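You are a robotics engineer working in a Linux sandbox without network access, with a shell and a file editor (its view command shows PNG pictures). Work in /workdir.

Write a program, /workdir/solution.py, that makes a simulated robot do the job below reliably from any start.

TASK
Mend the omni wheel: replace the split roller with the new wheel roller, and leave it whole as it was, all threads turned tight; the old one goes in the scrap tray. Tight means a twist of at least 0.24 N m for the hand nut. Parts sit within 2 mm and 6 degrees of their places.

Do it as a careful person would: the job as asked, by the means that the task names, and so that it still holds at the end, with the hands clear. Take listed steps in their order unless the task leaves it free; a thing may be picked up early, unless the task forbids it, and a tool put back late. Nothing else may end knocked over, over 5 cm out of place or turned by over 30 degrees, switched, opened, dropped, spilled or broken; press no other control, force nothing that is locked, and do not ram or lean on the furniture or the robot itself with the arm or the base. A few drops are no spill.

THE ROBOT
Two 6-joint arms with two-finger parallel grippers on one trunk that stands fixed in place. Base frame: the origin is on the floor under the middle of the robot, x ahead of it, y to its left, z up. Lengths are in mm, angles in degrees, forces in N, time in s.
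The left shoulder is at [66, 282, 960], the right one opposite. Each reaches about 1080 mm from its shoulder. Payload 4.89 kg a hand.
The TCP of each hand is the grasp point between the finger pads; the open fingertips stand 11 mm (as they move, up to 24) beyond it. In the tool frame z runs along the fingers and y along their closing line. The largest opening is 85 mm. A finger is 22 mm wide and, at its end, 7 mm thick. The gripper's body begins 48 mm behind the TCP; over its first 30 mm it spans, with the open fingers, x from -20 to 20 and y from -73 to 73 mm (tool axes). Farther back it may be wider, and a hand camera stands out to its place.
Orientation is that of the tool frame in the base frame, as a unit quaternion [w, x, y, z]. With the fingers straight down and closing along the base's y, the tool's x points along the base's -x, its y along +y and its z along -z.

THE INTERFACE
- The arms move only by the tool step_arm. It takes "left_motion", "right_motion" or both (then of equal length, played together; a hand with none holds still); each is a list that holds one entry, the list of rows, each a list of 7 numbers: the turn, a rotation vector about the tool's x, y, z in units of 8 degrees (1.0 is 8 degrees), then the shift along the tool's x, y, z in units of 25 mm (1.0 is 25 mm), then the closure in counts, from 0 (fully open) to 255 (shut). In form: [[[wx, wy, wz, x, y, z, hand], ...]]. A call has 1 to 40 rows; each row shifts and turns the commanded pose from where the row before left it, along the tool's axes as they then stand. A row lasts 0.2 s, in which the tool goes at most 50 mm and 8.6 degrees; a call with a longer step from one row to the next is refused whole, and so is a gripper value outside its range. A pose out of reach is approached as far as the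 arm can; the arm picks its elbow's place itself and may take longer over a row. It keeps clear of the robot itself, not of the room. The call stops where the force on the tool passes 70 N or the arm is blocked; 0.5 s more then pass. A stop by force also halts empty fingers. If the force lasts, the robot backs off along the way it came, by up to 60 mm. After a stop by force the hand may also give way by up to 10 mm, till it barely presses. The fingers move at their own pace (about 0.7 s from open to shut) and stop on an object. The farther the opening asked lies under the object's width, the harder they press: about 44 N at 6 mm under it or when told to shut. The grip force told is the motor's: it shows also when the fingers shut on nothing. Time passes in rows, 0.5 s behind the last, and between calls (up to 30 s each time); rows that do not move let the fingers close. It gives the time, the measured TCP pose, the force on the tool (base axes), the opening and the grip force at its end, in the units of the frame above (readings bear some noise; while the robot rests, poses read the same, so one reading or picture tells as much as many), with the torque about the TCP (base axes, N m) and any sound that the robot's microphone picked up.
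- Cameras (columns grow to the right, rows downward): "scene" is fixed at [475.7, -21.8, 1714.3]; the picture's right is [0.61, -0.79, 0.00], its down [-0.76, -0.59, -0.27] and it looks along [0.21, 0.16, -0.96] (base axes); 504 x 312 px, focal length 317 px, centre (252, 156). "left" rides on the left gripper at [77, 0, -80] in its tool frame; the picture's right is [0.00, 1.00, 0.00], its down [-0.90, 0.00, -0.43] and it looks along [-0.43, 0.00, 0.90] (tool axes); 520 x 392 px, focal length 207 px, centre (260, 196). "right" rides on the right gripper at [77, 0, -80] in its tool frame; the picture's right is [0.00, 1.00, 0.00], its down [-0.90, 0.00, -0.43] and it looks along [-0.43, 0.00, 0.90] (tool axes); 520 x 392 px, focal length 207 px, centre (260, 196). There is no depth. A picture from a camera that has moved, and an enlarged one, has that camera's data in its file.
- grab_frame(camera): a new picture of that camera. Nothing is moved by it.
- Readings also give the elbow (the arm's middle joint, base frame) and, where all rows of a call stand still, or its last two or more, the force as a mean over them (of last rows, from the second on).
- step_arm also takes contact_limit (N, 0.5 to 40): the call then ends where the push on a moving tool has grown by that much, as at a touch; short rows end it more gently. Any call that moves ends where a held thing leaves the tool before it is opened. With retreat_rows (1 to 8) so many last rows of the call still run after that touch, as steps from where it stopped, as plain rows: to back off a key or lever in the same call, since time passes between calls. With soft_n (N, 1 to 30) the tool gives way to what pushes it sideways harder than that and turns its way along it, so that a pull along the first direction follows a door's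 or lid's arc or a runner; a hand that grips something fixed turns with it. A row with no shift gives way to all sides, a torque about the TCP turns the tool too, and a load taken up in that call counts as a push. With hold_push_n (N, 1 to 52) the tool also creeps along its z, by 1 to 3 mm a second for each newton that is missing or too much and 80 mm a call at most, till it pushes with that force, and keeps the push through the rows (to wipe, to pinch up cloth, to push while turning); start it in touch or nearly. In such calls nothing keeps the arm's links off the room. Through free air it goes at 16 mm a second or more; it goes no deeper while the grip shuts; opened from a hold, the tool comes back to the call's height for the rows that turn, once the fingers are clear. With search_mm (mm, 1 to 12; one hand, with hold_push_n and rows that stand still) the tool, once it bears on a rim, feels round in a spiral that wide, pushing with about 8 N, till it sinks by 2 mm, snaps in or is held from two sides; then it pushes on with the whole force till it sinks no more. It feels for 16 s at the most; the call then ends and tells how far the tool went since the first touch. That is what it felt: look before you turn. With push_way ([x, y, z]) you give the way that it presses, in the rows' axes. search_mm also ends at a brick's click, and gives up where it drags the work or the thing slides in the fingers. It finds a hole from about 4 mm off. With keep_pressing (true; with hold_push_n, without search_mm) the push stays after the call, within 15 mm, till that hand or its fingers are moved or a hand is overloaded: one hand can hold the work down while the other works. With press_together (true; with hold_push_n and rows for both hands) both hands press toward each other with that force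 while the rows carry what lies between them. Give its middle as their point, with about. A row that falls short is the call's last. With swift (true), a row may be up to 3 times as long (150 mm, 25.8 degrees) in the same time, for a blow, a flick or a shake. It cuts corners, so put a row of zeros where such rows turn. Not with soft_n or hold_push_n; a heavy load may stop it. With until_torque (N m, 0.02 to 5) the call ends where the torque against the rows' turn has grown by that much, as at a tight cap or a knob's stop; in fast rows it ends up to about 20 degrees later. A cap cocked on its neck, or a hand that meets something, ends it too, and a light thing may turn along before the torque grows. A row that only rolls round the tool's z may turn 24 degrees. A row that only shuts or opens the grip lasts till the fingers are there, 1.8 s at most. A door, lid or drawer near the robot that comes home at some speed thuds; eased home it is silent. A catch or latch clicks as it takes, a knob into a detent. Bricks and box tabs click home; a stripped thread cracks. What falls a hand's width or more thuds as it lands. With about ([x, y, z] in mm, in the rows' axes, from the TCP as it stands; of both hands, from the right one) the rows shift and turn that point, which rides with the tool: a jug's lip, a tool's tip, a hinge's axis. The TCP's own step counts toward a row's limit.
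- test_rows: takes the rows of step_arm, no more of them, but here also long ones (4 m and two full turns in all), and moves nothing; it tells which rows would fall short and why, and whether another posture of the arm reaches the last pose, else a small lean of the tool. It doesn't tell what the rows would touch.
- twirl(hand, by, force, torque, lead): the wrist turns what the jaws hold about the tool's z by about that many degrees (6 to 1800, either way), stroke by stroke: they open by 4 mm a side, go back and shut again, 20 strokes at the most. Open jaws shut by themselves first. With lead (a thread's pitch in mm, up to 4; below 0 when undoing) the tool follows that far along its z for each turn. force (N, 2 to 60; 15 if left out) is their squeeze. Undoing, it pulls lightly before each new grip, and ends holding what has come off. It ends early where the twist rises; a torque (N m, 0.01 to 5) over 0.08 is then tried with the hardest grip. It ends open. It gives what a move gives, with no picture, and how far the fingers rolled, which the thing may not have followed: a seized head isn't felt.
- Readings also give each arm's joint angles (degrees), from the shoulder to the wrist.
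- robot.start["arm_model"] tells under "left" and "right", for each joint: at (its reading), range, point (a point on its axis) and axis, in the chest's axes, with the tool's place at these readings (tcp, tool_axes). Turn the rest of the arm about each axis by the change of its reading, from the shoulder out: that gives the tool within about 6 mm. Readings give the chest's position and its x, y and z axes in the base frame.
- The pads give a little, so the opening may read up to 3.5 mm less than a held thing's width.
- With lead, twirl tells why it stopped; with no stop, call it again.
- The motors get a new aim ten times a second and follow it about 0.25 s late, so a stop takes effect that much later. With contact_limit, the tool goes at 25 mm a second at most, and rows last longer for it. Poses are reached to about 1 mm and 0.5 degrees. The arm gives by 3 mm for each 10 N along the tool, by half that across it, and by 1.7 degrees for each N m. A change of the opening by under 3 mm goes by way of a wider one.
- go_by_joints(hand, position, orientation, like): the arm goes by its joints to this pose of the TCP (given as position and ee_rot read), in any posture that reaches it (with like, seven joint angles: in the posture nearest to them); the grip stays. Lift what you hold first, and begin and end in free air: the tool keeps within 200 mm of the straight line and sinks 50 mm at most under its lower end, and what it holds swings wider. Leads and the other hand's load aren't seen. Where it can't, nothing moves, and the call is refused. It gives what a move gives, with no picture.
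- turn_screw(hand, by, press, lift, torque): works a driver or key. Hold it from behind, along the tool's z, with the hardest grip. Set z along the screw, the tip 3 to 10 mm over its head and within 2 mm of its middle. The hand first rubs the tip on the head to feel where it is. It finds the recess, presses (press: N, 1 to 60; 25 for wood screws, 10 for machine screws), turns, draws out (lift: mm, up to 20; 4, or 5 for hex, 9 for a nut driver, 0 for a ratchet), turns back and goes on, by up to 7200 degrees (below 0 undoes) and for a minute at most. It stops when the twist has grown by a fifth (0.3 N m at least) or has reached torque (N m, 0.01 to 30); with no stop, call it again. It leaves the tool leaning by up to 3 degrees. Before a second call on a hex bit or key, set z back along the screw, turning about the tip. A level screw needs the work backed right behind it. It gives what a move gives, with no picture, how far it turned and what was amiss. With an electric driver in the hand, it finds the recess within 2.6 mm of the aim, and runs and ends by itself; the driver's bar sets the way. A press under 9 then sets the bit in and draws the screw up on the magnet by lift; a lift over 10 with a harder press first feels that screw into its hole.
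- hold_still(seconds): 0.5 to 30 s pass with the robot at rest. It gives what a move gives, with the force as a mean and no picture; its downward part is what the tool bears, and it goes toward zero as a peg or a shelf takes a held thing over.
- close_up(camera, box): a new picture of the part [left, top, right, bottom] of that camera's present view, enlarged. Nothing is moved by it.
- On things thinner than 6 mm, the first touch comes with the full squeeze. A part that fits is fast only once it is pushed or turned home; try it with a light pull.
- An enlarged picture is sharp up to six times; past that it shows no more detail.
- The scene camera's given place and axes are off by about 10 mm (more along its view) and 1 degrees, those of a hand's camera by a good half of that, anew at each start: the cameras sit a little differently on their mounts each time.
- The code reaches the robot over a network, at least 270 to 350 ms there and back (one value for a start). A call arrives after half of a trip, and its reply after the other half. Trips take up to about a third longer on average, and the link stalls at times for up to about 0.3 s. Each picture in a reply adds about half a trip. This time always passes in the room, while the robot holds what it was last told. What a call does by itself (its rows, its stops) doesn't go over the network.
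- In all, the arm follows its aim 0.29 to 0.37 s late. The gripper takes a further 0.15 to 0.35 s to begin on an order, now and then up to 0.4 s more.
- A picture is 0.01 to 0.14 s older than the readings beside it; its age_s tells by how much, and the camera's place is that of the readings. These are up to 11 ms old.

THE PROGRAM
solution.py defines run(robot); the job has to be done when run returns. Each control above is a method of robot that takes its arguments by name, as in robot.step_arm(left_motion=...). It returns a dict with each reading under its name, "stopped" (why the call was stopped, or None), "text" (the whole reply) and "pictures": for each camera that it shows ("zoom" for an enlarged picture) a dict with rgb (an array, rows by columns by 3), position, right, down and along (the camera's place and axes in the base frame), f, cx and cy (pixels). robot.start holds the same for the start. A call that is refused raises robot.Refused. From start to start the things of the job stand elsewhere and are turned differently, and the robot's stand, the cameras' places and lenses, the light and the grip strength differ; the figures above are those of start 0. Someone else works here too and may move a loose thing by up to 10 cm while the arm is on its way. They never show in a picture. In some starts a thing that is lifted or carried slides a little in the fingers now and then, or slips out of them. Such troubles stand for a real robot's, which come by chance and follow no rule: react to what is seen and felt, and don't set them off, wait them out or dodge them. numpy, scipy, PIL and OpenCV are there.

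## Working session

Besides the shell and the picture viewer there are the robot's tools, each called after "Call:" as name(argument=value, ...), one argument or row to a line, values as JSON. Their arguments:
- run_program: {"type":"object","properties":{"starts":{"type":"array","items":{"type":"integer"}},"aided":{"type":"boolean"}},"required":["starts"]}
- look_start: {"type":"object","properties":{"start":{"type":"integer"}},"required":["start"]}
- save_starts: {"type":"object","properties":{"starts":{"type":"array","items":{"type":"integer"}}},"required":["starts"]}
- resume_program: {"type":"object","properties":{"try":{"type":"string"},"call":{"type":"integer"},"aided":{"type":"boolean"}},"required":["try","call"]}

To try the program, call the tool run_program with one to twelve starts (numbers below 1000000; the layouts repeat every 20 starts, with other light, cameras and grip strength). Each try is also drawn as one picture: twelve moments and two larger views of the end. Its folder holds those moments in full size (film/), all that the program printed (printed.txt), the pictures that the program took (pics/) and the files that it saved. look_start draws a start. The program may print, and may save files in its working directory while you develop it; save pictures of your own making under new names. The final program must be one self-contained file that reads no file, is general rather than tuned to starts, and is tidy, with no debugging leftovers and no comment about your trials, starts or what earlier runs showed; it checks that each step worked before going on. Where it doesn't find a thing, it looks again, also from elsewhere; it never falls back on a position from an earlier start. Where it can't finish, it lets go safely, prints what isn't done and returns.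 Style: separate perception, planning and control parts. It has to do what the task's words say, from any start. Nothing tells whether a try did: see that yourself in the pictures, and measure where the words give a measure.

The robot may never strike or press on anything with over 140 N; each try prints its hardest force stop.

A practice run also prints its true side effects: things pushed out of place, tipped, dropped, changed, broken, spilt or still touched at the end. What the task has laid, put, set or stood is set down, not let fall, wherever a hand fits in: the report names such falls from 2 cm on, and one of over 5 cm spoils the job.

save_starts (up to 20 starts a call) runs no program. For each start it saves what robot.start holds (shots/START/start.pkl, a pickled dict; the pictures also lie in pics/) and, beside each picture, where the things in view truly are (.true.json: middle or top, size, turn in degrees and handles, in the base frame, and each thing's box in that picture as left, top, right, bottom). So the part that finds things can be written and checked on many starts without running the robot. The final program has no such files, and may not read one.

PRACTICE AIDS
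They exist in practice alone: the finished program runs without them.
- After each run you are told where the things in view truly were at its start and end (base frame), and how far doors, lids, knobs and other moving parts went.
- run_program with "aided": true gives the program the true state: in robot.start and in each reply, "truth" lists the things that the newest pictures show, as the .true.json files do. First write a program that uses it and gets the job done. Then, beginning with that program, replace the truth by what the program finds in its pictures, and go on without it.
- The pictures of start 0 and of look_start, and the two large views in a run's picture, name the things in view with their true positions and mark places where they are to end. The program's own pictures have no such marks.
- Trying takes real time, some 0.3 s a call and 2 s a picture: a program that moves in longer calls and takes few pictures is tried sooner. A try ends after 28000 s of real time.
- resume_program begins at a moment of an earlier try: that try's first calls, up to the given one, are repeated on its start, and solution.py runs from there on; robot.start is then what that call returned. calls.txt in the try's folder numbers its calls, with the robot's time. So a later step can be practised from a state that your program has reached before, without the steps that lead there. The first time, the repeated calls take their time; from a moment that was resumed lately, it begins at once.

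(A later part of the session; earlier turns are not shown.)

Call:
run_program(
  starts=[40,41,43,44,45,46,47,48,49,53,54,56],
  aided=true,
)

```text
start 40: the program ran to its end; ended at 58 s after 27 calls; force stops 0; side effects: none; picture: runs/021_start40/film.png
truly, at the start (base frame, mm): wheel roller middle [775.0, -17.0, 764.0], turned 0.0 degrees; wheel roller middle [819.0, 1.0, 764.0], turned 45.0 degrees; wheel roller middle [837.0, 45.0, 764.0], turned 90.0 degrees; wheel roller middle [819.0, 89.0, 764.0], turned 135.0 degrees; wheel roller middle [775.0, 107.0, 764.0], turned 180.0 degrees; wheel roller middle [731.0, 89.0, 764.0], turned -135.0 degrees; wheel roller middle [713.0, 45.0, 764.0], turned -90.0 degrees; wheel roller middle [629.0, 93.0, 757.0], turned -107.0 degrees; wheel cover middle [775.0, 45.0, 776.0], turned -90.0 degrees; drive sprocket middle [775.0, 45.0, 793.0], turned -90.0 degrees; hand nut middle [775.0, 45.0, 808.0], turned -90.0 degrees; hub cap middle [775.0, 45.0, 824.0], turned -90.0 degrees; split roller middle [731.0, 1.0, 764.0], turned -45.0 degrees; omni scrap top [688.0, -124.0, 744.0], turned 63.0 degrees; scrap tray middle [688.0, -124.0, 753.0], turned 63.0 degrees; roller cradle middle [630.0, 93.0, 749.0], turned -107.0 degrees
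truly, at the end (base frame, mm): wheel roller middle [775.0, -17.0, 764.0], turned 0.0 degrees; wheel roller middle [819.0, 1.0, 764.0], turned 45.0 degrees; wheel roller middle [837.0, 44.0, 764.0], turned 90.0 degrees; wheel roller middle [819.0, 88.0, 764.0], turned 135.0 degrees; wheel roller middle [775.0, 107.0, 764.0], turned 180.0 degrees; wheel roller middle [731.0, 89.0, 764.0], turned -135.0 degrees; wheel roller middle [713.0, 45.0, 764.0], turned -90.0 degrees; wheel roller middle [629.0, 93.0, 757.0], turned -107.0 degrees; wheel cover middle [775.0, 44.0, 776.0], turned -90.0 degrees; drive sprocket middle [775.0, 44.0, 793.0], turned -90.0 degrees; hand nut middle [775.0, 44.0, 808.0], turned -90.0 degrees; hub cap middle [775.0, 44.0, 824.0], turned -90.0 degrees; split roller middle [731.0, 0.0, 764.0], turned -45.0 degrees; omni scrap top [688.0, -124.0, 744.0], turned 63.0 degrees
stopped because the left arm can't reach [ 744.  -10. 1101.]
not done: find the wheel, the new roller and the tray; take off the hub cap; take off the hand nut; take off the sprocket; take off the cover; put the split roller in the scrap tray; fit the new roller; put back the cover; put back the sprocket; screw the hand nut tight; push on the hub cap; check the wheel and the tray
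sim time 58.2 calls 27 looks 10

start 41: the program ran to its end; ended at 801 s after 336 calls; force stops 0; side effects: none; picture: runs/021_start41/film.png
truly, at the start (base frame, mm): wheel roller middle [642.0, -30.0, 764.0], turned -45.0 degrees; wheel roller middle [686.0, -48.0, 764.0], turned 0.0 degrees; wheel roller middle [730.0, -30.0, 764.0], turned 45.0 degrees; wheel roller middle [748.0, 14.0, 764.0], turned 90.0 degrees; wheel roller middle [730.0, 58.0, 764.0], turned 135.0 degrees; wheel roller middle [686.0, 76.0, 764.0], turned 180.0 degrees; wheel roller middle [642.0, 58.0, 764.0], turned -135.0 degrees; wheel roller middle [827.0, 3.0, 757.0], turned -120.0 degrees; wheel cover middle [686.0, 14.0, 776.0], turned -135.0 degrees; drive sprocket middle [686.0, 14.0, 793.0], turned -135.0 degrees; hand nut middle [686.0, 14.0, 808.0], turned -135.0 degrees; hub cap middle [686.0, 14.0, 824.0], turned -135.0 degrees; split roller middle [624.0, 14.0, 764.0], turned -90.0 degrees; omni scrap top [595.0, -122.0, 744.0], turned -169.0 degrees; wheel leaflet middle [866.0, -207.0, 873.0], turned -144.0 degrees; scrap tray middle [595.0, -122.0, 753.0], turned -169.0 degrees
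truly, at the end (base frame, mm): wheel roller middle [641.0, -29.0, 764.0], turned -46.0 degrees; wheel roller middle [685.0, -48.0, 764.0], turned -2.0 degrees; wheel roller middle [729.0, -31.0, 764.0], turned 44.0 degrees; wheel roller middle [748.0, 13.0, 764.0], turned 89.0 degrees; wheel roller middle [731.0, 57.0, 764.0], turned 134.0 degrees; wheel roller middle [688.0, 76.0, 764.0], turned 179.0 degrees; wheel roller middle [643.0, 59.0, 764.0], turned -136.0 degrees; wheel roller middle [624.0, 16.0, 764.0], turned 89.0 degrees; wheel cover middle [686.0, 14.0, 776.0], turned -136.0 degrees; drive sprocket middle [686.0, 14.0, 793.0], turned -137.0 degrees; hand nut middle [686.0, 14.0, 808.0], turned -58.0 degrees; hub cap middle [686.0, 14.0, 824.0], turned -46.0 degrees; split roller middle [596.0, -120.0, 755.0], turned -78.0 degrees; omni scrap top [594.0, -122.0, 744.0], turned -169.0 degrees
done: find the wheel, the new roller and the tray
done: take off the hub cap
done: take off the hand nut
done: take off the sprocket
done: take off the cover
done: put the split roller in the scrap tray
done: fit the new roller
done: put back the cover
done: put back the sprocket
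done: screw the hand nut tight
done: push on the hub cap
done: check the wheel and the tray
sim time 800.5 calls 336 looks 58

start 43: the program ran to its end; ended at 805 s after 339 calls; force stops 0; side effects: none; picture: runs/021_start43/film.png
truly, at the start (base frame, mm): wheel roller middle [536.0, 6.0, 764.0], turned -45.0 degrees; wheel roller middle [580.0, -13.0, 764.0], turned 0.0 degrees; wheel roller middle [624.0, 6.0, 764.0], turned 45.0 degrees; wheel roller middle [642.0, 49.0, 764.0], turned 90.0 degrees; wheel roller middle [624.0, 93.0, 764.0], turned 135.0 degrees; wheel roller middle [580.0, 111.0, 764.0], turned 180.0 degrees; wheel roller middle [536.0, 93.0, 764.0], turned -135.0 degrees; wheel roller middle [734.0, 131.0, 757.0], turned -124.0 degrees; wheel cover middle [580.0, 49.0, 776.0], turned -135.0 degrees; drive sprocket middle [580.0, 49.0, 793.0], turned -135.0 degrees; hand nut middle [580.0, 49.0, 808.0], turned -135.0 degrees; hub cap middle [580.0, 49.0, 824.0], turned -135.0 degrees; split roller middle [518.0, 49.0, 764.0], turned -90.0 degrees; omni scrap top [385.0, -25.0, 744.0], turned -137.0 degrees; wheel leaflet middle [859.0, -195.0, 873.0], turned -132.0 degrees; folded t-shirt middle [821.0, 287.0, 771.0], turned -134.0 degrees
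truly, at the end (base frame, mm): wheel roller middle [535.0, 7.0, 764.0], turned -47.0 degrees; wheel roller middle [578.0, -13.0, 764.0], turned -2.0 degrees; wheel roller middle [622.0, 4.0, 764.0], turned 43.0 degrees; wheel roller middle [642.0, 47.0, 764.0], turned 88.0 degrees; wheel roller middle [625.0, 92.0, 764.0], turned 133.0 degrees; wheel roller middle [582.0, 111.0, 764.0], turned 178.0 degrees; wheel roller middle [537.0, 95.0, 764.0], turned -137.0 degrees; wheel roller middle [518.0, 51.0, 764.0], turned 88.0 degrees; wheel cover middle [580.0, 50.0, 776.0], turned -137.0 degrees; drive sprocket middle [580.0, 50.0, 793.0], turned -137.0 degrees; hand nut middle [580.0, 50.0, 808.0], turned -62.0 degrees; hub cap middle [580.0, 50.0, 824.0], turned -44.0 degrees; split roller middle [379.0, -19.0, 755.0], turned -42.0 degrees; omni scrap top [384.0, -25.0, 744.0], turned -137.0 degrees
done: find the wheel, the new roller and the tray
done: take off the hub cap
done: take off the hand nut
done: take off the sprocket
done: take off the cover
done: put the split roller in the scrap tray
done: fit the new roller
done: put back the cover
done: put back the sprocket
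done: screw the hand nut tight
done: push on the hub cap
done: check the wheel and the tray
sim time 804.8 calls 339 looks 57

start 44: the program ran to its end; ended at 837 s after 354 calls; force stops 0; side effects: none; picture: runs/021_start44/film.png
truly, at the start (base frame, mm): wheel roller middle [607.0, 6.0, 764.0], turned -45.0 degrees; wheel roller middle [651.0, -13.0, 764.0], turned 0.0 degrees; wheel roller middle [694.0, 6.0, 764.0], turned 45.0 degrees; wheel roller middle [713.0, 49.0, 764.0], turned 90.0 degrees; wheel roller middle [694.0, 93.0, 764.0], turned 135.0 degrees; wheel roller middle [651.0, 111.0, 764.0], turned 180.0 degrees; wheel roller middle [607.0, 93.0, 764.0], turned -135.0 degrees; wheel roller middle [809.0, 108.0, 757.0], turned -142.0 degrees; wheel cover middle [651.0, 49.0, 776.0], turned -135.0 degrees; drive sprocket middle [651.0, 49.0, 793.0], turned -135.0 degrees; hand nut middle [651.0, 49.0, 808.0], turned -135.0 degrees; hub cap middle [651.0, 49.0, 824.0], turned -135.0 degrees; split roller middle [589.0, 49.0, 764.0], turned -90.0 degrees; omni scrap top [469.0, -17.0, 744.0], turned -108.0 degrees; wheel hub middle [651.0, 49.0, 789.0], turned -135.0 degrees; wheel leaflet middle [930.0, -138.0, 873.0], turned -135.0 degrees
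truly, at the end (base frame, mm): wheel roller middle [605.0, 7.0, 764.0], turned -47.0 degrees; wheel roller middle [648.0, -12.0, 764.0], turned -2.0 degrees; wheel roller middle [693.0, 4.0, 764.0], turned 43.0 degrees; wheel roller middle [713.0, 47.0, 764.0], turned 88.0 degrees; wheel roller middle [696.0, 92.0, 764.0], turned 133.0 degrees; wheel roller middle [652.0, 112.0, 764.0], turned 178.0 degrees; wheel roller middle [608.0, 95.0, 764.0], turned -137.0 degrees; wheel roller middle [589.0, 51.0, 764.0], turned 88.0 degrees; wheel cover middle [651.0, 50.0, 776.0], turned -137.0 degrees; drive sprocket middle [651.0, 50.0, 793.0], turned -137.0 degrees; hand nut middle [651.0, 50.0, 808.0], turned -56.0 degrees; hub cap middle [651.0, 50.0, 824.0], turned -52.0 degrees; split roller middle [466.0, -15.0, 755.0], turned -18.0 degrees; omni scrap top [469.0, -18.0, 744.0], turned -108.0 degrees
done: find the wheel, the new roller and the tray
done: take off the hub cap
done: take off the hand nut
done: take off the sprocket
done: take off the cover
the split roller sticks to the wheel; looking for it
done: put the split roller in the scrap tray
done: fit the new roller
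done: put back the cover
done: put back the sprocket
done: screw the hand nut tight
done: push on the hub cap
done: check the wheel and the tray
sim time 837.0 calls 354 looks 59

start 45: the program ran to its end; ended at 817 s after 339 calls; force stops 0; side effects: none; picture: runs/021_start45/film.png
truly, at the start (base frame, mm): wheel roller middle [536.0, 6.0, 764.0], turned -45.0 degrees; wheel roller middle [580.0, -13.0, 764.0], turned 0.0 degrees; wheel roller middle [624.0, 6.0, 764.0], turned 45.0 degrees; wheel roller middle [642.0, 49.0, 764.0], turned 90.0 degrees; wheel roller middle [624.0, 93.0, 764.0], turned 135.0 degrees; wheel roller middle [580.0, 111.0, 764.0], turned 180.0 degrees; wheel roller middle [536.0, 93.0, 764.0], turned -135.0 degrees; wheel roller middle [597.0, 229.0, 757.0], turned -164.0 degrees; wheel cover middle [580.0, 49.0, 776.0], turned -135.0 degrees; drive sprocket middle [580.0, 49.0, 793.0], turned -135.0 degrees; hand nut middle [580.0, 49.0, 808.0], turned -135.0 degrees; hub cap middle [580.0, 49.0, 824.0], turned -135.0 degrees; split roller middle [518.0, 49.0, 764.0], turned -90.0 degrees; omni scrap top [497.0, 166.0, 744.0], turned 38.0 degrees; wheel hub middle [580.0, 49.0, 789.0], turned -135.0 degrees; wheel leaflet middle [873.0, -159.0, 873.0], turned -124.0 degrees
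truly, at the end (base frame, mm): wheel roller middle [535.0, 7.0, 764.0], turned -47.0 degrees; wheel roller middle [578.0, -12.0, 764.0], turned -2.0 degrees; wheel roller middle [622.0, 4.0, 764.0], turned 43.0 degrees; wheel roller middle [642.0, 48.0, 764.0], turned 88.0 degrees; wheel roller middle [625.0, 92.0, 764.0], turned 133.0 degrees; wheel roller middle [582.0, 112.0, 764.0], turned 178.0 degrees; wheel roller middle [537.0, 95.0, 764.0], turned -137.0 degrees; wheel roller middle [518.0, 51.0, 764.0], turned 88.0 degrees; wheel cover middle [580.0, 50.0, 776.0], turned -137.0 degrees; drive sprocket middle [580.0, 50.0, 793.0], turned -137.0 degrees; hand nut middle [580.0, 49.0, 808.0], turned -61.0 degrees; hub cap middle [580.0, 49.0, 824.0], turned -38.0 degrees; split roller middle [494.0, 170.0, 755.0], turned -54.0 degrees; omni scrap top [496.0, 166.0, 744.0], turned 38.0 degrees; scrap tray middle [496.0, 166.0, 753.0], turned 38.0 degrees; roller cradle middle [596.0, 229.0, 749.0], turned -164.0 degrees
done: find the wheel, the new roller and the tray
done: take off the hub cap
done: take off the hand nut
done: take off the sprocket
done: take off the cover
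done: put the split roller in the scrap tray
done: fit the new roller
done: put back the cover
done: put back the sprocket
done: screw the hand nut tight
done: push on the hub cap
done: check the wheel and the tray
sim time 816.8 calls 339 looks 57

start 46: the program ran to its end; ended at 824 s after 338 calls; force stops 0; side effects: none; picture: runs/021_start46/film.png
truly, at the start (base frame, mm): wheel roller middle [501.0, 41.0, 764.0], turned -45.0 degrees; wheel roller middle [544.0, 23.0, 764.0], turned 0.0 degrees; wheel roller middle [588.0, 41.0, 764.0], turned 45.0 degrees; wheel roller middle [606.0, 85.0, 764.0], turned 90.0 degrees; wheel roller middle [588.0, 129.0, 764.0], turned 135.0 degrees; wheel roller middle [544.0, 147.0, 764.0], turned 180.0 degrees; wheel roller middle [501.0, 129.0, 764.0], turned -135.0 degrees; wheel roller middle [609.0, 239.0, 757.0], turned -126.0 degrees; wheel cover middle [544.0, 85.0, 776.0], turned -135.0 degrees; drive sprocket middle [544.0, 85.0, 793.0], turned -135.0 degrees; hand nut middle [544.0, 85.0, 808.0], turned -135.0 degrees; hub cap middle [544.0, 85.0, 824.0], turned -135.0 degrees; split roller middle [482.0, 85.0, 764.0], turned -90.0 degrees; omni scrap top [379.0, -5.0, 744.0], turned -159.0 degrees; roller cradle middle [610.0, 239.0, 749.0], turned -126.0 degrees; wheel hub middle [544.0, 85.0, 789.0], turned -135.0 degrees
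truly, at the end (base frame, mm): wheel roller middle [500.0, 42.0, 764.0], turned -47.0 degrees; wheel roller middle [543.0, 23.0, 764.0], turned -2.0 degrees; wheel roller middle [587.0, 40.0, 764.0], turned 43.0 degrees; wheel roller middle [606.0, 83.0, 764.0], turned 88.0 degrees; wheel roller middle [589.0, 127.0, 764.0], turned 133.0 degrees; wheel roller middle [546.0, 147.0, 764.0], turned 178.0 degrees; wheel roller middle [502.0, 130.0, 764.0], turned -137.0 degrees; wheel roller middle [483.0, 87.0, 764.0], turned 88.0 degrees; wheel cover middle [544.0, 85.0, 776.0], turned -137.0 degrees; drive sprocket middle [544.0, 85.0, 793.0], turned -137.0 degrees; hand nut middle [544.0, 85.0, 808.0], turned -58.0 degrees; hub cap middle [544.0, 85.0, 824.0], turned -25.0 degrees; split roller middle [379.0, 1.0, 755.0], turned -66.0 degrees; omni scrap top [379.0, -4.0, 744.0], turned -159.0 degrees; roller cradle middle [610.0, 238.0, 749.0], turned -126.0 degrees
done: find the wheel, the new roller and the tray
done: take off the hub cap
done: take off the hand nut
done: take off the sprocket
done: take off the cover
done: put the split roller in the scrap tray
done: fit the new roller
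done: put back the cover
done: put back the sprocket
done: screw the hand nut tight
done: push on the hub cap
done: check the wheel and the tray
sim time 823.8 calls 338 looks 57

start 47: the program ran to its end; ended at 792 s after 335 calls; force stops 0; side effects: none; picture: runs/021_start47/film.png
truly, at the start (base frame, mm): wheel roller middle [571.0, -30.0, 764.0], turned -45.0 degrees; wheel roller middle [615.0, -48.0, 764.0], turned 0.0 degrees; wheel roller middle [659.0, -30.0, 764.0], turned 45.0 degrees; wheel roller middle [677.0, 14.0, 764.0], turned 90.0 degrees; wheel roller middle [659.0, 58.0, 764.0], turned 135.0 degrees; wheel roller middle [615.0, 76.0, 764.0], turned 180.0 degrees; wheel roller middle [571.0, 58.0, 764.0], turned -135.0 degrees; wheel roller middle [684.0, 161.0, 757.0], turned -159.0 degrees; wheel cover middle [615.0, 14.0, 776.0], turned -135.0 degrees; drive sprocket middle [615.0, 14.0, 793.0], turned -135.0 degrees; hand nut middle [615.0, 14.0, 808.0], turned -135.0 degrees; hub cap middle [615.0, 14.0, 824.0], turned -135.0 degrees; split roller middle [553.0, 14.0, 764.0], turned -90.0 degrees; omni scrap top [623.0, -190.0, 744.0], turned -160.0 degrees; scrap tray middle [623.0, -190.0, 753.0], turned -160.0 degrees; wheel hub middle [615.0, 14.0, 789.0], turned -135.0 degrees
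truly, at the end (base frame, mm): wheel roller middle [570.0, -29.0, 764.0], turned -47.0 degrees; wheel roller middle [613.0, -48.0, 764.0], turned -2.0 degrees; wheel roller middle [657.0, -31.0, 764.0], turned 43.0 degrees; wheel roller middle [677.0, 12.0, 764.0], turned 89.0 degrees; wheel roller middle [660.0, 57.0, 764.0], turned 133.0 degrees; wheel roller middle [617.0, 76.0, 764.0], turned 178.0 degrees; wheel roller middle [573.0, 59.0, 764.0], turned -137.0 degrees; wheel roller middle [553.0, 16.0, 764.0], turned 88.0 degrees; wheel cover middle [615.0, 14.0, 776.0], turned -137.0 degrees; drive sprocket middle [615.0, 14.0, 793.0], turned -137.0 degrees; hand nut middle [615.0, 14.0, 808.0], turned -61.0 degrees; hub cap middle [615.0, 14.0, 824.0], turned -48.0 degrees; split roller middle [621.0, -184.0, 755.0], turned -66.0 degrees; omni scrap top [623.0, -190.0, 744.0], turned -160.0 degrees
done: find the wheel, the new roller and the tray
done: take off the hub cap
done: take off the hand nut
done: take off the sprocket
done: take off the cover
done: put the split roller in the scrap tray
done: fit the new roller
done: put back the cover
done: put back the sprocket
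done: screw the hand nut tight
done: push on the hub cap
done: check the wheel and the tray
sim time 791.5 calls 335 looks 57

start 48: the program ran to its end; ended at 905 s after 370 calls; force stops 0; side effects: none; picture: runs/021_start48/film.png
truly, at the start (base frame, mm): wheel roller middle [571.0, 41.0, 764.0], turned -45.0 degrees; wheel roller middle [615.0, 23.0, 764.0], turned 0.0 degrees; wheel roller middle [659.0, 41.0, 764.0], turned 45.0 degrees; wheel roller middle [677.0, 85.0, 764.0], turned 90.0 degrees; wheel roller middle [659.0, 129.0, 764.0], turned 135.0 degrees; wheel roller middle [615.0, 147.0, 764.0], turned 180.0 degrees; wheel roller middle [571.0, 129.0, 764.0], turned -135.0 degrees; wheel roller middle [778.0, 112.0, 757.0], turned -172.0 degrees; wheel cover middle [615.0, 85.0, 776.0], turned -135.0 degrees; drive sprocket middle [615.0, 85.0, 793.0], turned -135.0 degrees; hand nut middle [615.0, 85.0, 808.0], turned -135.0 degrees; hub cap middle [615.0, 85.0, 824.0], turned -135.0 degrees; split roller middle [553.0, 85.0, 764.0], turned -90.0 degrees; omni scrap top [460.0, -16.0, 744.0], turned 163.0 degrees; folded t-shirt middle [857.0, 323.0, 771.0], turned -134.0 degrees; scrap tray middle [460.0, -16.0, 753.0], turned 163.0 degrees
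truly, at the end (base frame, mm): wheel roller middle [570.0, 42.0, 764.0], turned -47.0 degrees; wheel roller middle [614.0, 23.0, 764.0], turned -2.0 degrees; wheel roller middle [658.0, 40.0, 764.0], turned 43.0 degrees; wheel roller middle [677.0, 83.0, 764.0], turned 88.0 degrees; wheel roller middle [660.0, 128.0, 764.0], turned 133.0 degrees; wheel roller middle [617.0, 147.0, 764.0], turned 178.0 degrees; wheel roller middle [573.0, 130.0, 764.0], turned -137.0 degrees; wheel roller middle [553.0, 87.0, 764.0], turned 88.0 degrees; wheel cover middle [615.0, 85.0, 776.0], turned -137.0 degrees; drive sprocket middle [615.0, 85.0, 793.0], turned -137.0 degrees; hand nut middle [615.0, 85.0, 808.0], turned -54.0 degrees; hub cap middle [615.0, 85.0, 824.0], turned -58.0 degrees; split roller middle [454.0, -13.0, 755.0], turned -102.0 degrees; omni scrap top [460.0, -17.0, 744.0], turned 164.0 degrees
done: find the wheel, the new roller and the tray
done: take off the hub cap
done: take off the hand nut
done: take off the sprocket
done: take off the cover
the split roller sticks to the wheel; looking for it
the split roller sticks to the wheel; looking for it
done: put the split roller in the scrap tray
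done: fit the new roller
done: put back the cover
done: put back the sprocket
done: screw the hand nut tight
done: push on the hub cap
done: check the wheel and the tray
sim time 904.7 calls 370 looks 62

start 49: the program ran to its end; ended at 815 s after 341 calls; force stops 0; side effects: none; picture: runs/021_start49/film.png
truly, at the start (base frame, mm): wheel roller middle [642.0, 41.0, 764.0], turned -45.0 degrees; wheel roller middle [686.0, 23.0, 764.0], turned 0.0 degrees; wheel roller middle [730.0, 41.0, 764.0], turned 45.0 degrees; wheel roller middle [748.0, 85.0, 764.0], turned 90.0 degrees; wheel roller middle [730.0, 129.0, 764.0], turned 135.0 degrees; wheel roller middle [686.0, 147.0, 764.0], turned 180.0 degrees; wheel roller middle [642.0, 129.0, 764.0], turned -135.0 degrees; wheel roller middle [813.0, 162.0, 757.0], turned -126.0 degrees; wheel cover middle [686.0, 85.0, 776.0], turned -135.0 degrees; drive sprocket middle [686.0, 85.0, 793.0], turned -135.0 degrees; hand nut middle [686.0, 85.0, 808.0], turned -135.0 degrees; hub cap middle [686.0, 85.0, 824.0], turned -135.0 degrees; split roller middle [624.0, 85.0, 764.0], turned -90.0 degrees; omni scrap top [562.0, -52.0, 744.0], turned -132.0 degrees; wheel leaflet middle [912.0, -150.0, 873.0], turned -122.0 degrees; scrap tray middle [562.0, -52.0, 753.0], turned -132.0 degrees
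truly, at the end (base frame, mm): wheel roller middle [641.0, 42.0, 764.0], turned -47.0 degrees; wheel roller middle [684.0, 23.0, 764.0], turned -1.0 degrees; wheel roller middle [729.0, 40.0, 764.0], turned 44.0 degrees; wheel roller middle [748.0, 83.0, 764.0], turned 88.0 degrees; wheel roller middle [731.0, 127.0, 764.0], turned 133.0 degrees; wheel roller middle [688.0, 147.0, 764.0], turned 178.0 degrees; wheel roller middle [643.0, 130.0, 764.0], turned -137.0 degrees; wheel roller middle [624.0, 86.0, 764.0], turned 88.0 degrees; wheel cover middle [686.0, 85.0, 776.0], turned -137.0 degrees; drive sprocket middle [686.0, 85.0, 793.0], turned -137.0 degrees; hand nut middle [686.0, 85.0, 808.0], turned -55.0 degrees; hub cap middle [686.0, 85.0, 824.0], turned -38.0 degrees; split roller middle [559.0, -47.0, 755.0], turned -42.0 degrees; omni scrap top [562.0, -51.0, 744.0], turned -132.0 degrees
done: find the wheel, the new roller and the tray
done: take off the hub cap
done: take off the hand nut
done: take off the sprocket
done: take off the cover
done: put the split roller in the scrap tray
done: fit the new roller
done: put back the cover
done: put back the sprocket
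done: screw the hand nut tight
done: push on the hub cap
done: check the wheel and the tray
sim time 815.3 calls 341 looks 57

start 53: the program ran to its end; ended at 959 s after 378 calls; force stops 0; side effects: none; picture: runs/021_start53/film.png
truly, at the start (base frame, mm): wheel roller middle [483.0, -325.0, 764.0], turned -90.0 degrees; wheel roller middle [501.0, -369.0, 764.0], turned -45.0 degrees; wheel roller middle [545.0, -387.0, 764.0], turned 0.0 degrees; wheel roller middle [589.0, -369.0, 764.0], turned 45.0 degrees; wheel roller middle [607.0, -325.0, 764.0], turned 90.0 degrees; wheel roller middle [589.0, -281.0, 764.0], turned 135.0 degrees; wheel roller middle [545.0, -263.0, 764.0], turned -180.0 degrees; wheel roller middle [711.0, -401.0, 757.0], turned -143.0 degrees; wheel cover middle [545.0, -325.0, 776.0], turned -180.0 degrees; drive sprocket middle [545.0, -325.0, 793.0], turned -180.0 degrees; hand nut middle [545.0, -325.0, 808.0], turned -180.0 degrees; hub cap middle [545.0, -325.0, 824.0], turned -180.0 degrees; split roller middle [501.0, -281.0, 764.0], turned -135.0 degrees; omni scrap top [384.0, -285.0, 744.0], turned 150.0 degrees; wheel leaflet middle [502.0, -671.0, 873.0], turned 178.0 degrees; wheel hub middle [545.0, -325.0, 789.0], turned -180.0 degrees
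truly, at the end (base frame, mm): wheel roller middle [483.0, -323.0, 764.0], turned -92.0 degrees; wheel roller middle [500.0, -367.0, 764.0], turned -47.0 degrees; wheel roller middle [543.0, -387.0, 764.0], turned -2.0 degrees; wheel roller middle [588.0, -370.0, 764.0], turned 43.0 degrees; wheel roller middle [607.0, -327.0, 764.0], turned 88.0 degrees; wheel roller middle [590.0, -283.0, 764.0], turned 133.0 degrees; wheel roller middle [547.0, -263.0, 764.0], turned 178.0 degrees; wheel roller middle [502.0, -280.0, 764.0], turned -137.0 degrees; wheel cover middle [545.0, -325.0, 776.0], turned 178.0 degrees; drive sprocket middle [545.0, -325.0, 793.0], turned 178.0 degrees; hand nut middle [545.0, -325.0, 808.0], turned -101.0 degrees; hub cap middle [545.0, -325.0, 824.0], turned 62.0 degrees; split roller middle [381.0, -283.0, 755.0], turned -114.0 degrees; omni scrap top [384.0, -284.0, 744.0], turned 150.0 degrees; wheel hub middle [545.0, -325.0, 789.0], turned 178.0 degrees; scrap tray middle [384.0, -284.0, 753.0], turned 150.0 degrees
done: find the wheel, the new roller and the tray
done: take off the hub cap
done: take off the hand nut
done: take off the sprocket
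done: take off the cover
the split roller sticks to the wheel; looking for it
done: put the split roller in the scrap tray
done: fit the new roller
done: put back the cover
done: put back the sprocket
done: screw the hand nut tight
done: push on the hub cap
done: check the wheel and the tray
sim time 959.3 calls 378 looks 66

start 54: the program ran to its end; ended at 811 s after 346 calls; force stops 0; side effects: none; picture: runs/021_start54/film.png
truly, at the start (base frame, mm): wheel roller middle [677.0, 6.0, 764.0], turned -45.0 degrees; wheel roller middle [721.0, -13.0, 764.0], turned 0.0 degrees; wheel roller middle [765.0, 6.0, 764.0], turned 45.0 degrees; wheel roller middle [783.0, 49.0, 764.0], turned 90.0 degrees; wheel roller middle [765.0, 93.0, 764.0], turned 135.0 degrees; wheel roller middle [721.0, 111.0, 764.0], turned 180.0 degrees; wheel roller middle [677.0, 93.0, 764.0], turned -135.0 degrees; wheel roller middle [814.0, 194.0, 757.0], turned -134.0 degrees; wheel cover middle [721.0, 49.0, 776.0], turned -135.0 degrees; drive sprocket middle [721.0, 49.0, 793.0], turned -135.0 degrees; hand nut middle [721.0, 49.0, 808.0], turned -135.0 degrees; hub cap middle [721.0, 49.0, 824.0], turned -135.0 degrees; split roller middle [659.0, 49.0, 764.0], turned -90.0 degrees; omni scrap top [530.0, -10.0, 744.0], turned -125.0 degrees; scrap tray middle [530.0, -10.0, 753.0], turned -125.0 degrees; roller cradle middle [815.0, 194.0, 749.0], turned -134.0 degrees
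truly, at the end (base frame, mm): wheel roller middle [676.0, 7.0, 764.0], turned -47.0 degrees; wheel roller middle [720.0, -12.0, 764.0], turned -2.0 degrees; wheel roller middle [764.0, 5.0, 764.0], turned 43.0 degrees; wheel roller middle [783.0, 48.0, 764.0], turned 88.0 degrees; wheel roller middle [766.0, 92.0, 764.0], turned 133.0 degrees; wheel roller middle [723.0, 112.0, 764.0], turned 178.0 degrees; wheel roller middle [679.0, 95.0, 764.0], turned -137.0 degrees; wheel roller middle [660.0, 52.0, 764.0], turned 88.0 degrees; wheel cover middle [721.0, 49.0, 776.0], turned -137.0 degrees; drive sprocket middle [721.0, 49.0, 793.0], turned -137.0 degrees; hand nut middle [721.0, 49.0, 808.0], turned -57.0 degrees; hub cap middle [721.0, 49.0, 824.0], turned -37.0 degrees; split roller middle [521.0, -6.0, 755.0], turned -30.0 degrees; omni scrap top [529.0, -10.0, 744.0], turned -125.0 degrees
done: find the wheel, the new roller and the tray
done: take off the hub cap
done: take off the hand nut
done: take off the sprocket
done: take off the cover
done: put the split roller in the scrap tray
done: fit the new roller
done: put back the cover
done: put back the sprocket
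done: screw the hand nut tight
done: push on the hub cap
done: check the wheel and the tray
sim time 810.8 calls 346 looks 57

start 56: the program ran to its end; ended at 870 s after 368 calls; force stops 0; side effects: none; picture: runs/021_start56/film.png
truly, at the start (base frame, mm): wheel roller middle [536.0, 6.0, 764.0], turned -45.0 degrees; wheel roller middle [580.0, -13.0, 764.0], turned 0.0 degrees; wheel roller middle [624.0, 6.0, 764.0], turned 45.0 degrees; wheel roller middle [642.0, 49.0, 764.0], turned 90.0 degrees; wheel roller middle [624.0, 93.0, 764.0], turned 135.0 degrees; wheel roller middle [580.0, 111.0, 764.0], turned 180.0 degrees; wheel roller middle [536.0, 93.0, 764.0], turned -135.0 degrees; wheel roller middle [619.0, 244.0, 757.0], turned -115.0 degrees; wheel cover middle [580.0, 49.0, 776.0], turned -135.0 degrees; drive sprocket middle [580.0, 49.0, 793.0], turned -135.0 degrees; hand nut middle [580.0, 49.0, 808.0], turned -135.0 degrees; hub cap middle [580.0, 49.0, 824.0], turned -135.0 degrees; split roller middle [518.0, 49.0, 764.0], turned -90.0 degrees; omni scrap top [505.0, -107.0, 744.0], turned 111.0 degrees; scrap tray middle [505.0, -107.0, 753.0], turned 111.0 degrees; roller cradle middle [620.0, 244.0, 749.0], turned -115.0 degrees
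truly, at the end (base frame, mm): wheel roller middle [535.0, 7.0, 764.0], turned -47.0 degrees; wheel roller middle [578.0, -13.0, 764.0], turned -2.0 degrees; wheel roller middle [622.0, 4.0, 764.0], turned 43.0 degrees; wheel roller middle [642.0, 48.0, 764.0], turned 88.0 degrees; wheel roller middle [625.0, 92.0, 764.0], turned 133.0 degrees; wheel roller middle [581.0, 112.0, 764.0], turned 178.0 degrees; wheel roller middle [537.0, 95.0, 764.0], turned -137.0 degrees; wheel roller middle [518.0, 51.0, 764.0], turned 88.0 degrees; wheel cover middle [580.0, 49.0, 776.0], turned -136.0 degrees; drive sprocket middle [580.0, 49.0, 793.0], turned -137.0 degrees; hand nut middle [580.0, 49.0, 808.0], turned -61.0 degrees; hub cap middle [580.0, 49.0, 824.0], turned -41.0 degrees; split roller middle [501.0, -102.0, 755.0], turned 19.0 degrees; omni scrap top [505.0, -107.0, 744.0], turned 111.0 degrees; roller cradle middle [619.0, 244.0, 749.0], turned -115.0 degrees
done: find the wheel, the new roller and the tray
done: take off the hub cap
done: take off the hand nut
done: take off the sprocket
done: take off the cover
done: put the split roller in the scrap tray
done: fit the new roller
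done: put back the cover
done: put back the sprocket
the hand nut is not in the fingers; looking for it
done: screw the hand nut tight
done: push on the hub cap
done: check the wheel and the tray
sim time 870.1 calls 368 looks 67
```

```bash
cd /workdir; python ev.py 021; python lg.py 021_start40 20 30 2 | cut -c1-330; grep -n "can't\|short" runs/021_start40/log.txt | head -3 | cut -c1-400
```

```text
start40 T=0.04 26:!!overlook the left arm can't reach [ 744.  -10. 1101.]
start41 T=0.50 184:SLID split roller [ 0.8  0.3 20.8] t24 | 186:SLID split roller [ 1.2  0.2 20.1] t17 | 186:seen split roller d[-0.8  2.5 -1.1] t0.4 | 188:SLID split roller [ 1.  -0.5 20.1] t18
start43 T=0.44 
start44 T=0.47 181:!!lift_clear the split roller sticks to the wheel
start45 T=0.45 
start46 T=0.48 186:SLID split roller [ 0.  -0.2 20.4] t19 | 188:SLID split roller [ 0.4 -0.1 21.1] t11
start47 T=0.39 184:SLID split roller [-0.3 -0.4 20.1] t19
start48 T=0.48 185:!!lift_clear the split roller sticks to the wheel
start49 T=0.52 191:seen split roller d[-1.4  1.7 -0. ] t0.1
start53 T=0.42 182:!!lift_clear the split roller sticks to the wheel | 238:notseen sprocket | 252:short sprocket 15.1 | 253:spiral | 258:short sprocket 14.9 | 259:spiral | 264:short sprocket 15.3 | 265:spiral | 270:short sprocket 14.8 | 271:spiral
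start54 T=0.49 186:SLID split roller [ 0.   0.1 21.2] t19 | 188:SLID split roller [ 0.6  0.2 20.5] t12
start56 T=0.45 254:!!grasp the hand nut is not in the fingers
20 36.1 @ view 9 [774.37 47.28 773.41] 100 TRUE wheel cover [775.0, 45.0, 776.0] y-90.0 t0
20 36.1 < measure_wheel view9 [774.37 47.28 773.41] (-12, 0, 12) => (<[775.36 47. 772.26] y0.3 t0.0>, 0.89)
20 36.1 < calibrate (view3, view4, view5, view6, view7, view8, view9) (<[775.39 45.19 773.19] y0.2 t0.0>, <[776. 44.95 772.39] y0.2 t0.0>, <[774.54 43.24 772.3 ] y0.2 t0.0>, <[775.16 43.89 772.49] y
20 36.1 > feel_height
21 40.8 . l9 g244 p=[775.6 48.2 867.4] y-138.2 F=[-0.5 -0.1 0.5] Tz=-0.02 w=4.4
21 40.8 > lower <[774.81 44.74 855.75] y41.9 t0.0> 3
22 45.5 . l15 g244 {push3} p=[774.1 44.4 855.6] y-138.2 F=[-1.3 0.9 3.7] Tz=0.02 w=3.6
22 45.5 < lower => -0.15
22 45.5 < feel_height => 767.40
22 45.5 < calibrate (view3, view4, view5, view6, view7, view8, view9) (<[775.39 45.19 773.19] y0.2 t0.0>, <[776. 44.95 772.39] y0.2 t0.0>, <[774.54 43.24 772.3 ] y0.2 t0.0>, <[775.16 43.89 772.49] y
22 45.5 < green_shares (view3, view4, view5, view6, view7, view8, view9) <[774.8 44.74 767.4 ] y-0.1 t0.0> => [1. 1. 1. 1. 1. 0. 1. 1.]
22 45.5 > search new roller [774.8 44.74 767.4 ]
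22 45.5 > overlook [774.8 44.74 767.4 ]
23 47.0 . l15 g244 p=[774.8 45.8 865.7] y-138.1 F=[0.2 0.4 0.3] Tz=0.02 w=3.6 STOP stopped in row 2 (left hand): the held thing left the tool; the commanded pose is now the measured one
24 50.9 . l15 g244 p=[ 789.4 108. 1101.1] y-108.6 F=[-0.4 -0.2 -0.5] Tz=0.01 w=3.6
25 50.9 @ view 10
26 54.1 . l29 g244 p=[ 775.5 76.8 1100. ] y-61.6 F=[0.2 1.6 0.2] Tz=-0.01 w=3.6 left hand out of reach, approached as far as the arm can: row 9 (row 9: joint 3 at its end (1 is at the shoulder); sho
26 54.1 !! overlook Failure the left arm can't reach [ 744. -10. 1101.]
26 54.1 !! search Failure the left arm can't reach [ 744. -10. 1101.]
26 54.1 !! survey Failure the left arm can't reach [ 744. -10. 1101.]
26 54.1 > withdraw
26 54.1 > let_wheel_go
27 58.2 . l15 g244 p=[ 419.3 399.5 1097.5] y0.2 F=[ 0.6 0.3 -0.7] Tz=-0.02 w=3.6
47:  26   54.1       . l29 g244  p=[ 775.5   76.8 1100. ] y-61.6 F=[0.2 1.6 0.2] Tz=-0.01 w=3.6 left hand out of reach, approached as far as the arm can: row 9 (row 9: joint 3 at its end (1 is at the shoulder); short by 6.0 mm and 8.0 degrees)
48:  26   54.1     !! overlook Failure the left arm can't reach [ 744.  -10. 1101.]
49:  26   54.1   !! search Failure the left arm can't reach [ 744.  -10. 1101.]
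```

```bash
cd /workdir && for s in 48 44; do n=$(grep -m1 "> shift split roller" runs/021_start$s/log.txt | awk '{print $1}'); python lg.py 021_start$s $n $((n+26)) 1 | cut -c1-150 | grep -v "match_part\|find_in\|let_wheel"; done | head -75
```

```text
172 431.9 @ view 33 [655.7 243.93 739.8 ] 98.65 TRUE wheel cover [656.0, 244.0, 749.0] y-118.0 t0
172 431.9 < measure_part view33 cover <[655.7 243.93 739.8 ] y-162.7 t0.0> 22 => <[655.62 244.12 739.79] y-162.8 t0.0>
172 431.9 > shift split roller scrap
173 436.2 . l11 g169 p=[613.8 87.2 879.9] y1.8 F=[-0.5 -0.9 -0.4] Tz=-0.02 w=29.1
174 436.2 @ view 34 [614.74 84.71 771.8 ] 88 TRUE wheel hub [615.0, 85.0, 789.0] y-133.0 t0
175 441.5 . l18 g169 p=[550.3 82.3 823.7] y-88.1 F=[-0.6 0.1 -0.9] Tz=0.0 w=29.1
176 444.6 . l9 g169 {'contact_limit': 5} p=[554.1 81.6 784.7] y-88.1 F=[0. 0.1 1.7] Tz=-0.01 w=29.1 STOP stopped in row 9 (left hand): the force on th
180 450.1 . l1 g255 p=[552.9 83.7 783.4] y-87.9 F=[0. 0.9 4.8] Tz=-0.02 w=20.9
181 452.1 . l5 g255 {push6} p=[553.7 83.8 789. ] y-88.1 F=[ 5.1 0.1 -2.2] Tz=-0.07 w=20.9
182 456.0 . l13 g255 {push6} p=[554.8 84. 796.9] y-88.2 F=[ 7.6 -1.5 -2.8] Tz=-0.17 w=20.9
183 460.2 . l16 g255 {push3} p=[552.5 84.1 782.3] y-87.7 F=[6.1 0.4 2.4] Tz=-0.04 w=20.9
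183 460.2 < lower => -1.10
184 462.1 . l4 g255 {push1} p=[552.7 83.8 782.1] y-87.7 F=[2.7 1. 0.6] Tz=-0.07 w=20.9
185 463.9 . l1 g169 p=[551.4 84.2 782.3] y-87.7 F=[-0.5 0.3 -0.3] Tz=0.02 w=28.6
185 463.9 !! lift_clear Mishap the split roller sticks to the wheel
185 463.9 !! take Mishap the split roller sticks to the wheel
185 463.9 > recover split roller
186 465.3 . l2 g169 p=[551.4 84.2 782.3] y-87.7 F=[-0.3 0.3 -0.3] Tz=-0.01 w=28.6
187 470.2 . l19 g169 p=[612.3 85. 878.5] y1.9 F=[ 0.3 0. -0.4] Tz=-0.02 w=28.6
188 470.2 @ view 35 [614.91 84.83 771.8 ] 88 TRUE wheel hub [615.0, 85.0, 789.0] y-135.0 t0
189 472.6 . l3 g169 p=[612.3 85. 878.6] y0.3 F=[-0.5 0. -0.5] Tz=-0.02 w=28.6
190 472.6 @ view 36 [615.27 84.93 771.8 ] 88 TRUE wheel hub [615.0, 85.0, 789.0] y-135.0 t0
191 477.9 . l18 g169 p=[552.9 84.6 823.2] y-89.8 F=[-0.6 0.5 -0.5] Tz=0.02 w=28.6
192 480.5 . l8 g169 {'contact_limit': 5} p=[553.5 84. 784.9] y-89.8 F=[0.2 0.6 0.6] Tz=-0.03 w=28.6
196 486.1 . l1 g255 p=[553. 85.4 782.6] y-89.6 F=[-0.7 -0.6 4.4] Tz=-0.02 w=20.9
197 488.2 . l5 g255 {push6} p=[553.7 85.3 790.6] y-89.8 F=[ 2.2 -3. -2.2] Tz=-0.02 w=20.9
198 491.6 . l12 g255 {push6} p=[554.4 84.6 797.9] y-89.8 F=[ 5.3 -1.7 -3.9] Tz=-0.09 w=20.9
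169 415.1 @ view 33 [ 639.11 -114.35 740. ] 98.65 TRUE wheel cover [639.0, -115.0, 749.0] y-145.0 t0
169 415.1 < measure_part view33 cover <[ 639.11 -114.35 740. ] y170.1 t0.0> 22 => <[ 638.74 -114.45 739.99] y170.2 t0.0>
169 415.1 > shift split roller scrap
170 419.3 . l12 g169 p=[645.7 46. 878.6] y2.1 F=[0.6 0.6 0.5] Tz=0.01 w=28.6
171 419.3 @ view 34 [650.64 49.5 772. ] 88 TRUE wheel hub [651.0, 49.0, 789.0] y-133.0 t0
172 424.5 . l18 g169 p=[587. 49. 826.8] y-88.1 F=[-0.1 0. 0. ] Tz=0.03 w=28.6
173 427.4 . l9 g169 {'contact_limit': 5} p=[591.3 47.9 785.1] y-88.1 F=[-0.4 -1.2 -0.1] Tz=0.0 w=28.6 STOP stopped in row 9 (left hand): the force on 
177 432.6 . l1 g255 p=[588.1 47.9 783.3] y-87.9 F=[ 2.5 -0.4 2.8] Tz=-0.01 w=21.2
178 434.5 . l5 g255 {push6} p=[588.7 47.8 787.6] y-88.1 F=[ 5.8 1.3 -3.5] Tz=-0.05 w=21.2
179 437.3 . l9 g255 {push3} p=[588.2 47.9 783.3] y-88.1 F=[2.6 0.1 4.9] Tz=-0.01 w=21.2
179 437.3 < lower => 0.00
180 439.1 . l4 g255 {push1} p=[588.2 48. 783.3] y-88.1 F=[2.8 0.7 1.5] Tz=-0.07 w=21.2
181 440.7 . l1 g169 p=[587.1 47.1 782.9] y-88.1 F=[-0.3 0. -1. ] Tz=-0.02 w=28.7
181 440.7 !! lift_clear Mishap the split roller sticks to the wheel
181 440.7 !! take Mishap the split roller sticks to the wheel
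181 440.7 > recover split roller
182 442.1 . l2 g169 p=[587.1 47.1 783. ] y-88.1 F=[-2. 0.3 -0.1] Tz=-0.03 w=28.7
183 446.9 . l19 g169 p=[648.3 51. 878.8] y1.8 F=[ 0.3 0.1 -0.2] Tz=0.0 w=28.7
184 446.9 @ view 35 [650.7 49.79 772. ] 88 TRUE wheel hub [651.0, 49.0, 789.0] y-133.0 t0
185 449.0 . l3 g169 p=[648. 49. 878.8] y1.9 F=[-0.1 -0.3 -0.5] Tz=0.02 w=28.7
186 449.0 @ view 36 [650.69 49.61 772. ] 88 TRUE wheel hub [651.0, 49.0, 789.0] y-133.0 t0
187 454.3 . l19 g169 p=[588.8 47.4 824.8] y-88.3 F=[-0.1 -0.9 0.6] Tz=-0.02 w=28.7
188 457.5 . l9 g169 {'contact_limit': 5} p=[589.4 48.1 784.8] y-88.4 F=[-0.4 -1.3 -0.1] Tz=0.03 w=28.7 STOP stopped in row 9 (left hand): the force on
192 462.6 . l1 g255 p=[588.2 47.2 783.3] y-88.5 F=[3.2 1.5 3.6] Tz=0.01 w=20.9
193 464.6 . l5 g255 {push6} p=[588.4 47.8 788. ] y-88.7 F=[ 4.6 -0.6 -2.5] Tz=-0.09 w=20.9
194 468.2 . l13 g255 {push6} p=[588.6 47.6 800.5] y-88.5 F=[ 0.9 -0.2 -0.3] Tz=-0.01 w=20.9
195 470.8 . l8 g255 {push6} p=[588.4 47.8 819.2] y-88.5 F=[0.7 0.8 0.3] Tz=-0.06 w=20.9
195 470.8 > scrap split roller
```

```bash
cd /workdir && python lg.py 021_start53 236 250 0 | cut -c1-170; python lg.py 021_start56 248 262 0 | cut -c1-170 | head -22; for d in runs/0{19,20}_start*; do awk '/> shift split roller/{on=1} on&&/contact_limit/{print; getline; getline; getline; exit}' $d/log.txt | cut -c50-150; done; for d in runs/021_start*; do awk '/> shift split roller/{on=1} on&&/contact_limit/{print; exit}' $d/log.txt | cut -c50-150; done
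```

```text
236 575.2 @ view 46 [ 545.29 -324.76 772.1 ] 88 TRUE wheel cover [545.0, -325.0, 776.0] y-178.0 t0
236 575.2 < measure_on_shaft view46 cover <[ 545.17 -324.74 767.1 ] y136.9 t0.0> => <[ 545.17 -324.74 767.1 ] y136.9 t0.0>
236 575.2 < find_in_wheel => <[ 545.17 -324.74 767.1 ] y136.9 t0.0>
236 575.2 > shift sprocket fit_on_square
236 575.2 > locate sprocket
238 579.5 @ view 47 [ 665.06 -273.67 740.1 ] 56.00 TRUE wheel roller [607.0, -323.0, 764.0] y92.0 t15
238 579.5 < measure_part view47 sprocket <[ 665.06 -273.67 740.1 ] y143.2 t0.0> 22 => None
238 579.5 > search sprocket [ 665.06 -273.67 740.1 ]
242 593.1 < search => <[ 735.06 -316.17 740.1 ] y135.0 t0.0>
244 599.7 @ view 50 [ 735.06 -316.17 740.1 ] 56.00 TRUE drive sprocket [734.0, -316.0, 748.0] y-167.0 t0
244 599.7 < measure_part view50 sprocket <[ 735.06 -316.17 740.1 ] y135.0 t0.0> 22 => <[ 734.54 -315.61 740.1 ] y125.5 t0.0>
249 611.6 > fit_on_square sprocket
249 611.6 > slide_on sprocket <[ 545.17 -324.74 785.1 ] y136.9 t0.0> 2.50
248 584.8 @ view 48 [579.38 49.58 772.1 ] 88 TRUE wheel cover [580.0, 50.0, 776.0] y-133.0 t0
248 584.8 < measure_on_shaft view48 sprocket <[579.22 49.59 785.1 ] y-178.1 t0.0> => <[579.22 49.59 785.1 ] y-177.9 t0.0>
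248 584.8 < find_in_wheel => <[579.22 49.59 785.1 ] y-177.9 t0.0>
248 584.8 > shift hand nut fit_nut
248 584.8 > locate hand nut
250 588.7 @ view 49 [551.55 177.7 740.1 ] 45.85 TRUE hand nut [552.0, 178.0, 747.0] y-27.0 t0
250 588.7 < measure_part view49 hand nut <[551.55 177.7 740.1 ] y-27.3 t0.0> 22 => <[551.59 177.65 740.1 ] y-27.3 t0.0>
254 597.0 !! grasp Mishap the hand nut is not in the fingers
254 597.0 !! take Mishap the hand nut is not in the fingers
254 597.0 > recover hand nut
255 599.4 > let_wheel_go
255 599.4 > find_in_wheel hand nut
257 602.5 @ view 50 [579.22 49.59 772.1 ] 88 TRUE wheel cover [580.0, 50.0, 776.0] y-133.0 t0
257 602.5 < measure_on_shaft view50 hand nut <[579.38 49.51 801.1 ] y-178.0 t0.0> => None
259 607.0 @ view 51 [579.38 49.51 772.1 ] 88 TRUE wheel cover [580.0, 50.0, 776.0] y-133.0 t0
259 607.0 < measure_on_shaft view51 hand nut <[579.47 49.56 801.1 ] y-178.1 t0.0> => None
259 607.0 > search hand nut [551.59 177.65 740.1 ]
p=[590.   47.4 786.2] y-88.9 F=[-0.6  0.1  0.4] Tz=0.01 w=28.7
p=[658.8  47.3 788.4] y-88.5 F=[ 0.3  0.2 -0.3] Tz=0.0 w=28.3
p=[520.8  49.1 789. ] y-88.2 F=[ 0.  -0.7  0.2] Tz=-0.03 w=28.2
p=[553.3  11.7 786.4] y-88.2 F=[ 0.  -0.2  1. ] Tz=0.02 w=29.2
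p=[552.9  83.8 788.3] y-88.1 F=[ 0.3  0.4 -0.1] Tz=-0.02 w=28.5
p=[517.9  46.8 785.4] y-88.9 F=[-1.4  0.2  0.4] Tz=0.0 w=28.6
p=[518.   48.6 787.2] y-88.7 F=[0.8 0.1 0.7] Tz=0.0 w=28.6
p=[587.9  47.6 785.6] y-88.5 F=[-0.5  0.8  0. ] Tz=0.0 w=28.8
p=[624.3  83.1 788.4] y-88.4 F=[-0.6  0.3  0.2] Tz=0.0 w=28.5
p=[482.5  82.7 786.1] y-88.4 F=[ 0.6 -0.3  0.4] Tz=-0.01 w=28.9
p=[517.4 117.7 786. ] y-88.1 F=[-0.5 -0.2 -0.3] Tz=-0.02 w=28.3
p=[552.7  84.6 785.3] y-87.9 F=[ 0.5 -0.1  0. ] Tz=-0.01 w=28.3
p=[518.2  47.9 786.6] y-88.4 F=[-0.1  0.4  0. ] Tz=0.01 w=28.0
p=[623.8  12.6 784.9] y-88.2 F=[-0.1  0.7  0.9] Tz=-0.01 w=28.9 STOP stopped in row 9 (left hand): th
p=[483.5  83.4 786.3] y-88.2 F=[ 0.3 -0.1 -0.1] Tz=0.0 w=28.6
p=[624.9   9.9 784.8] y-88.1 F=[1.  0.2 0.5] Tz=0.01 w=28.1 STOP stopped in row 9 (left hand): the fo
p=[516.9  46.7 783.8] y-88.1 F=[-2.   0.1  3. ] Tz=0.01 w=28.3
p=[591.3  47.9 785.1] y-88.1 F=[-0.4 -1.2 -0.1] Tz=0.0 w=28.6 STOP stopped in row 9 (left hand): the 
p=[517.4  47.8 784.7] y-88.3 F=[-0.8  0.7  1. ] Tz=0.05 w=28.4 STOP stopped in row 9 (left hand): the
p=[483.6  82.5 785.5] y-87.9 F=[-0.7  0.2  0.5] Tz=0.02 w=28.8
p=[554.   11.7 784.8] y-88.2 F=[-0.3  0.5  0.4] Tz=0.03 w=28.5 STOP stopped in row 9 (left hand): the
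p=[554.1  81.6 784.7] y-88.1 F=[0.  0.1 1.7] Tz=-0.01 w=29.1 STOP stopped in row 9 (left hand): the f
p=[624.   82.  784.9] y-88.1 F=[-0.4  0.4  0.6] Tz=0.02 w=29.1 STOP stopped in row 9 (left hand): the
p=[ 501.2 -282.   784.9] y46.8 F=[ 0.   0.  -0.2] Tz=-0.02 w=28.3 STOP stopped in row 9 (right hand):
p=[660.2  47.8 784.8] y-88.4 F=[-0.4 -0.7  0.5] Tz=0.03 w=29.1 STOP stopped in row 9 (left hand): the
p=[517.2  47.2 784.5] y-88.4 F=[0.  0.4 1. ] Tz=0.0 w=28.4 STOP stopped in row 9 (left hand): the for
```

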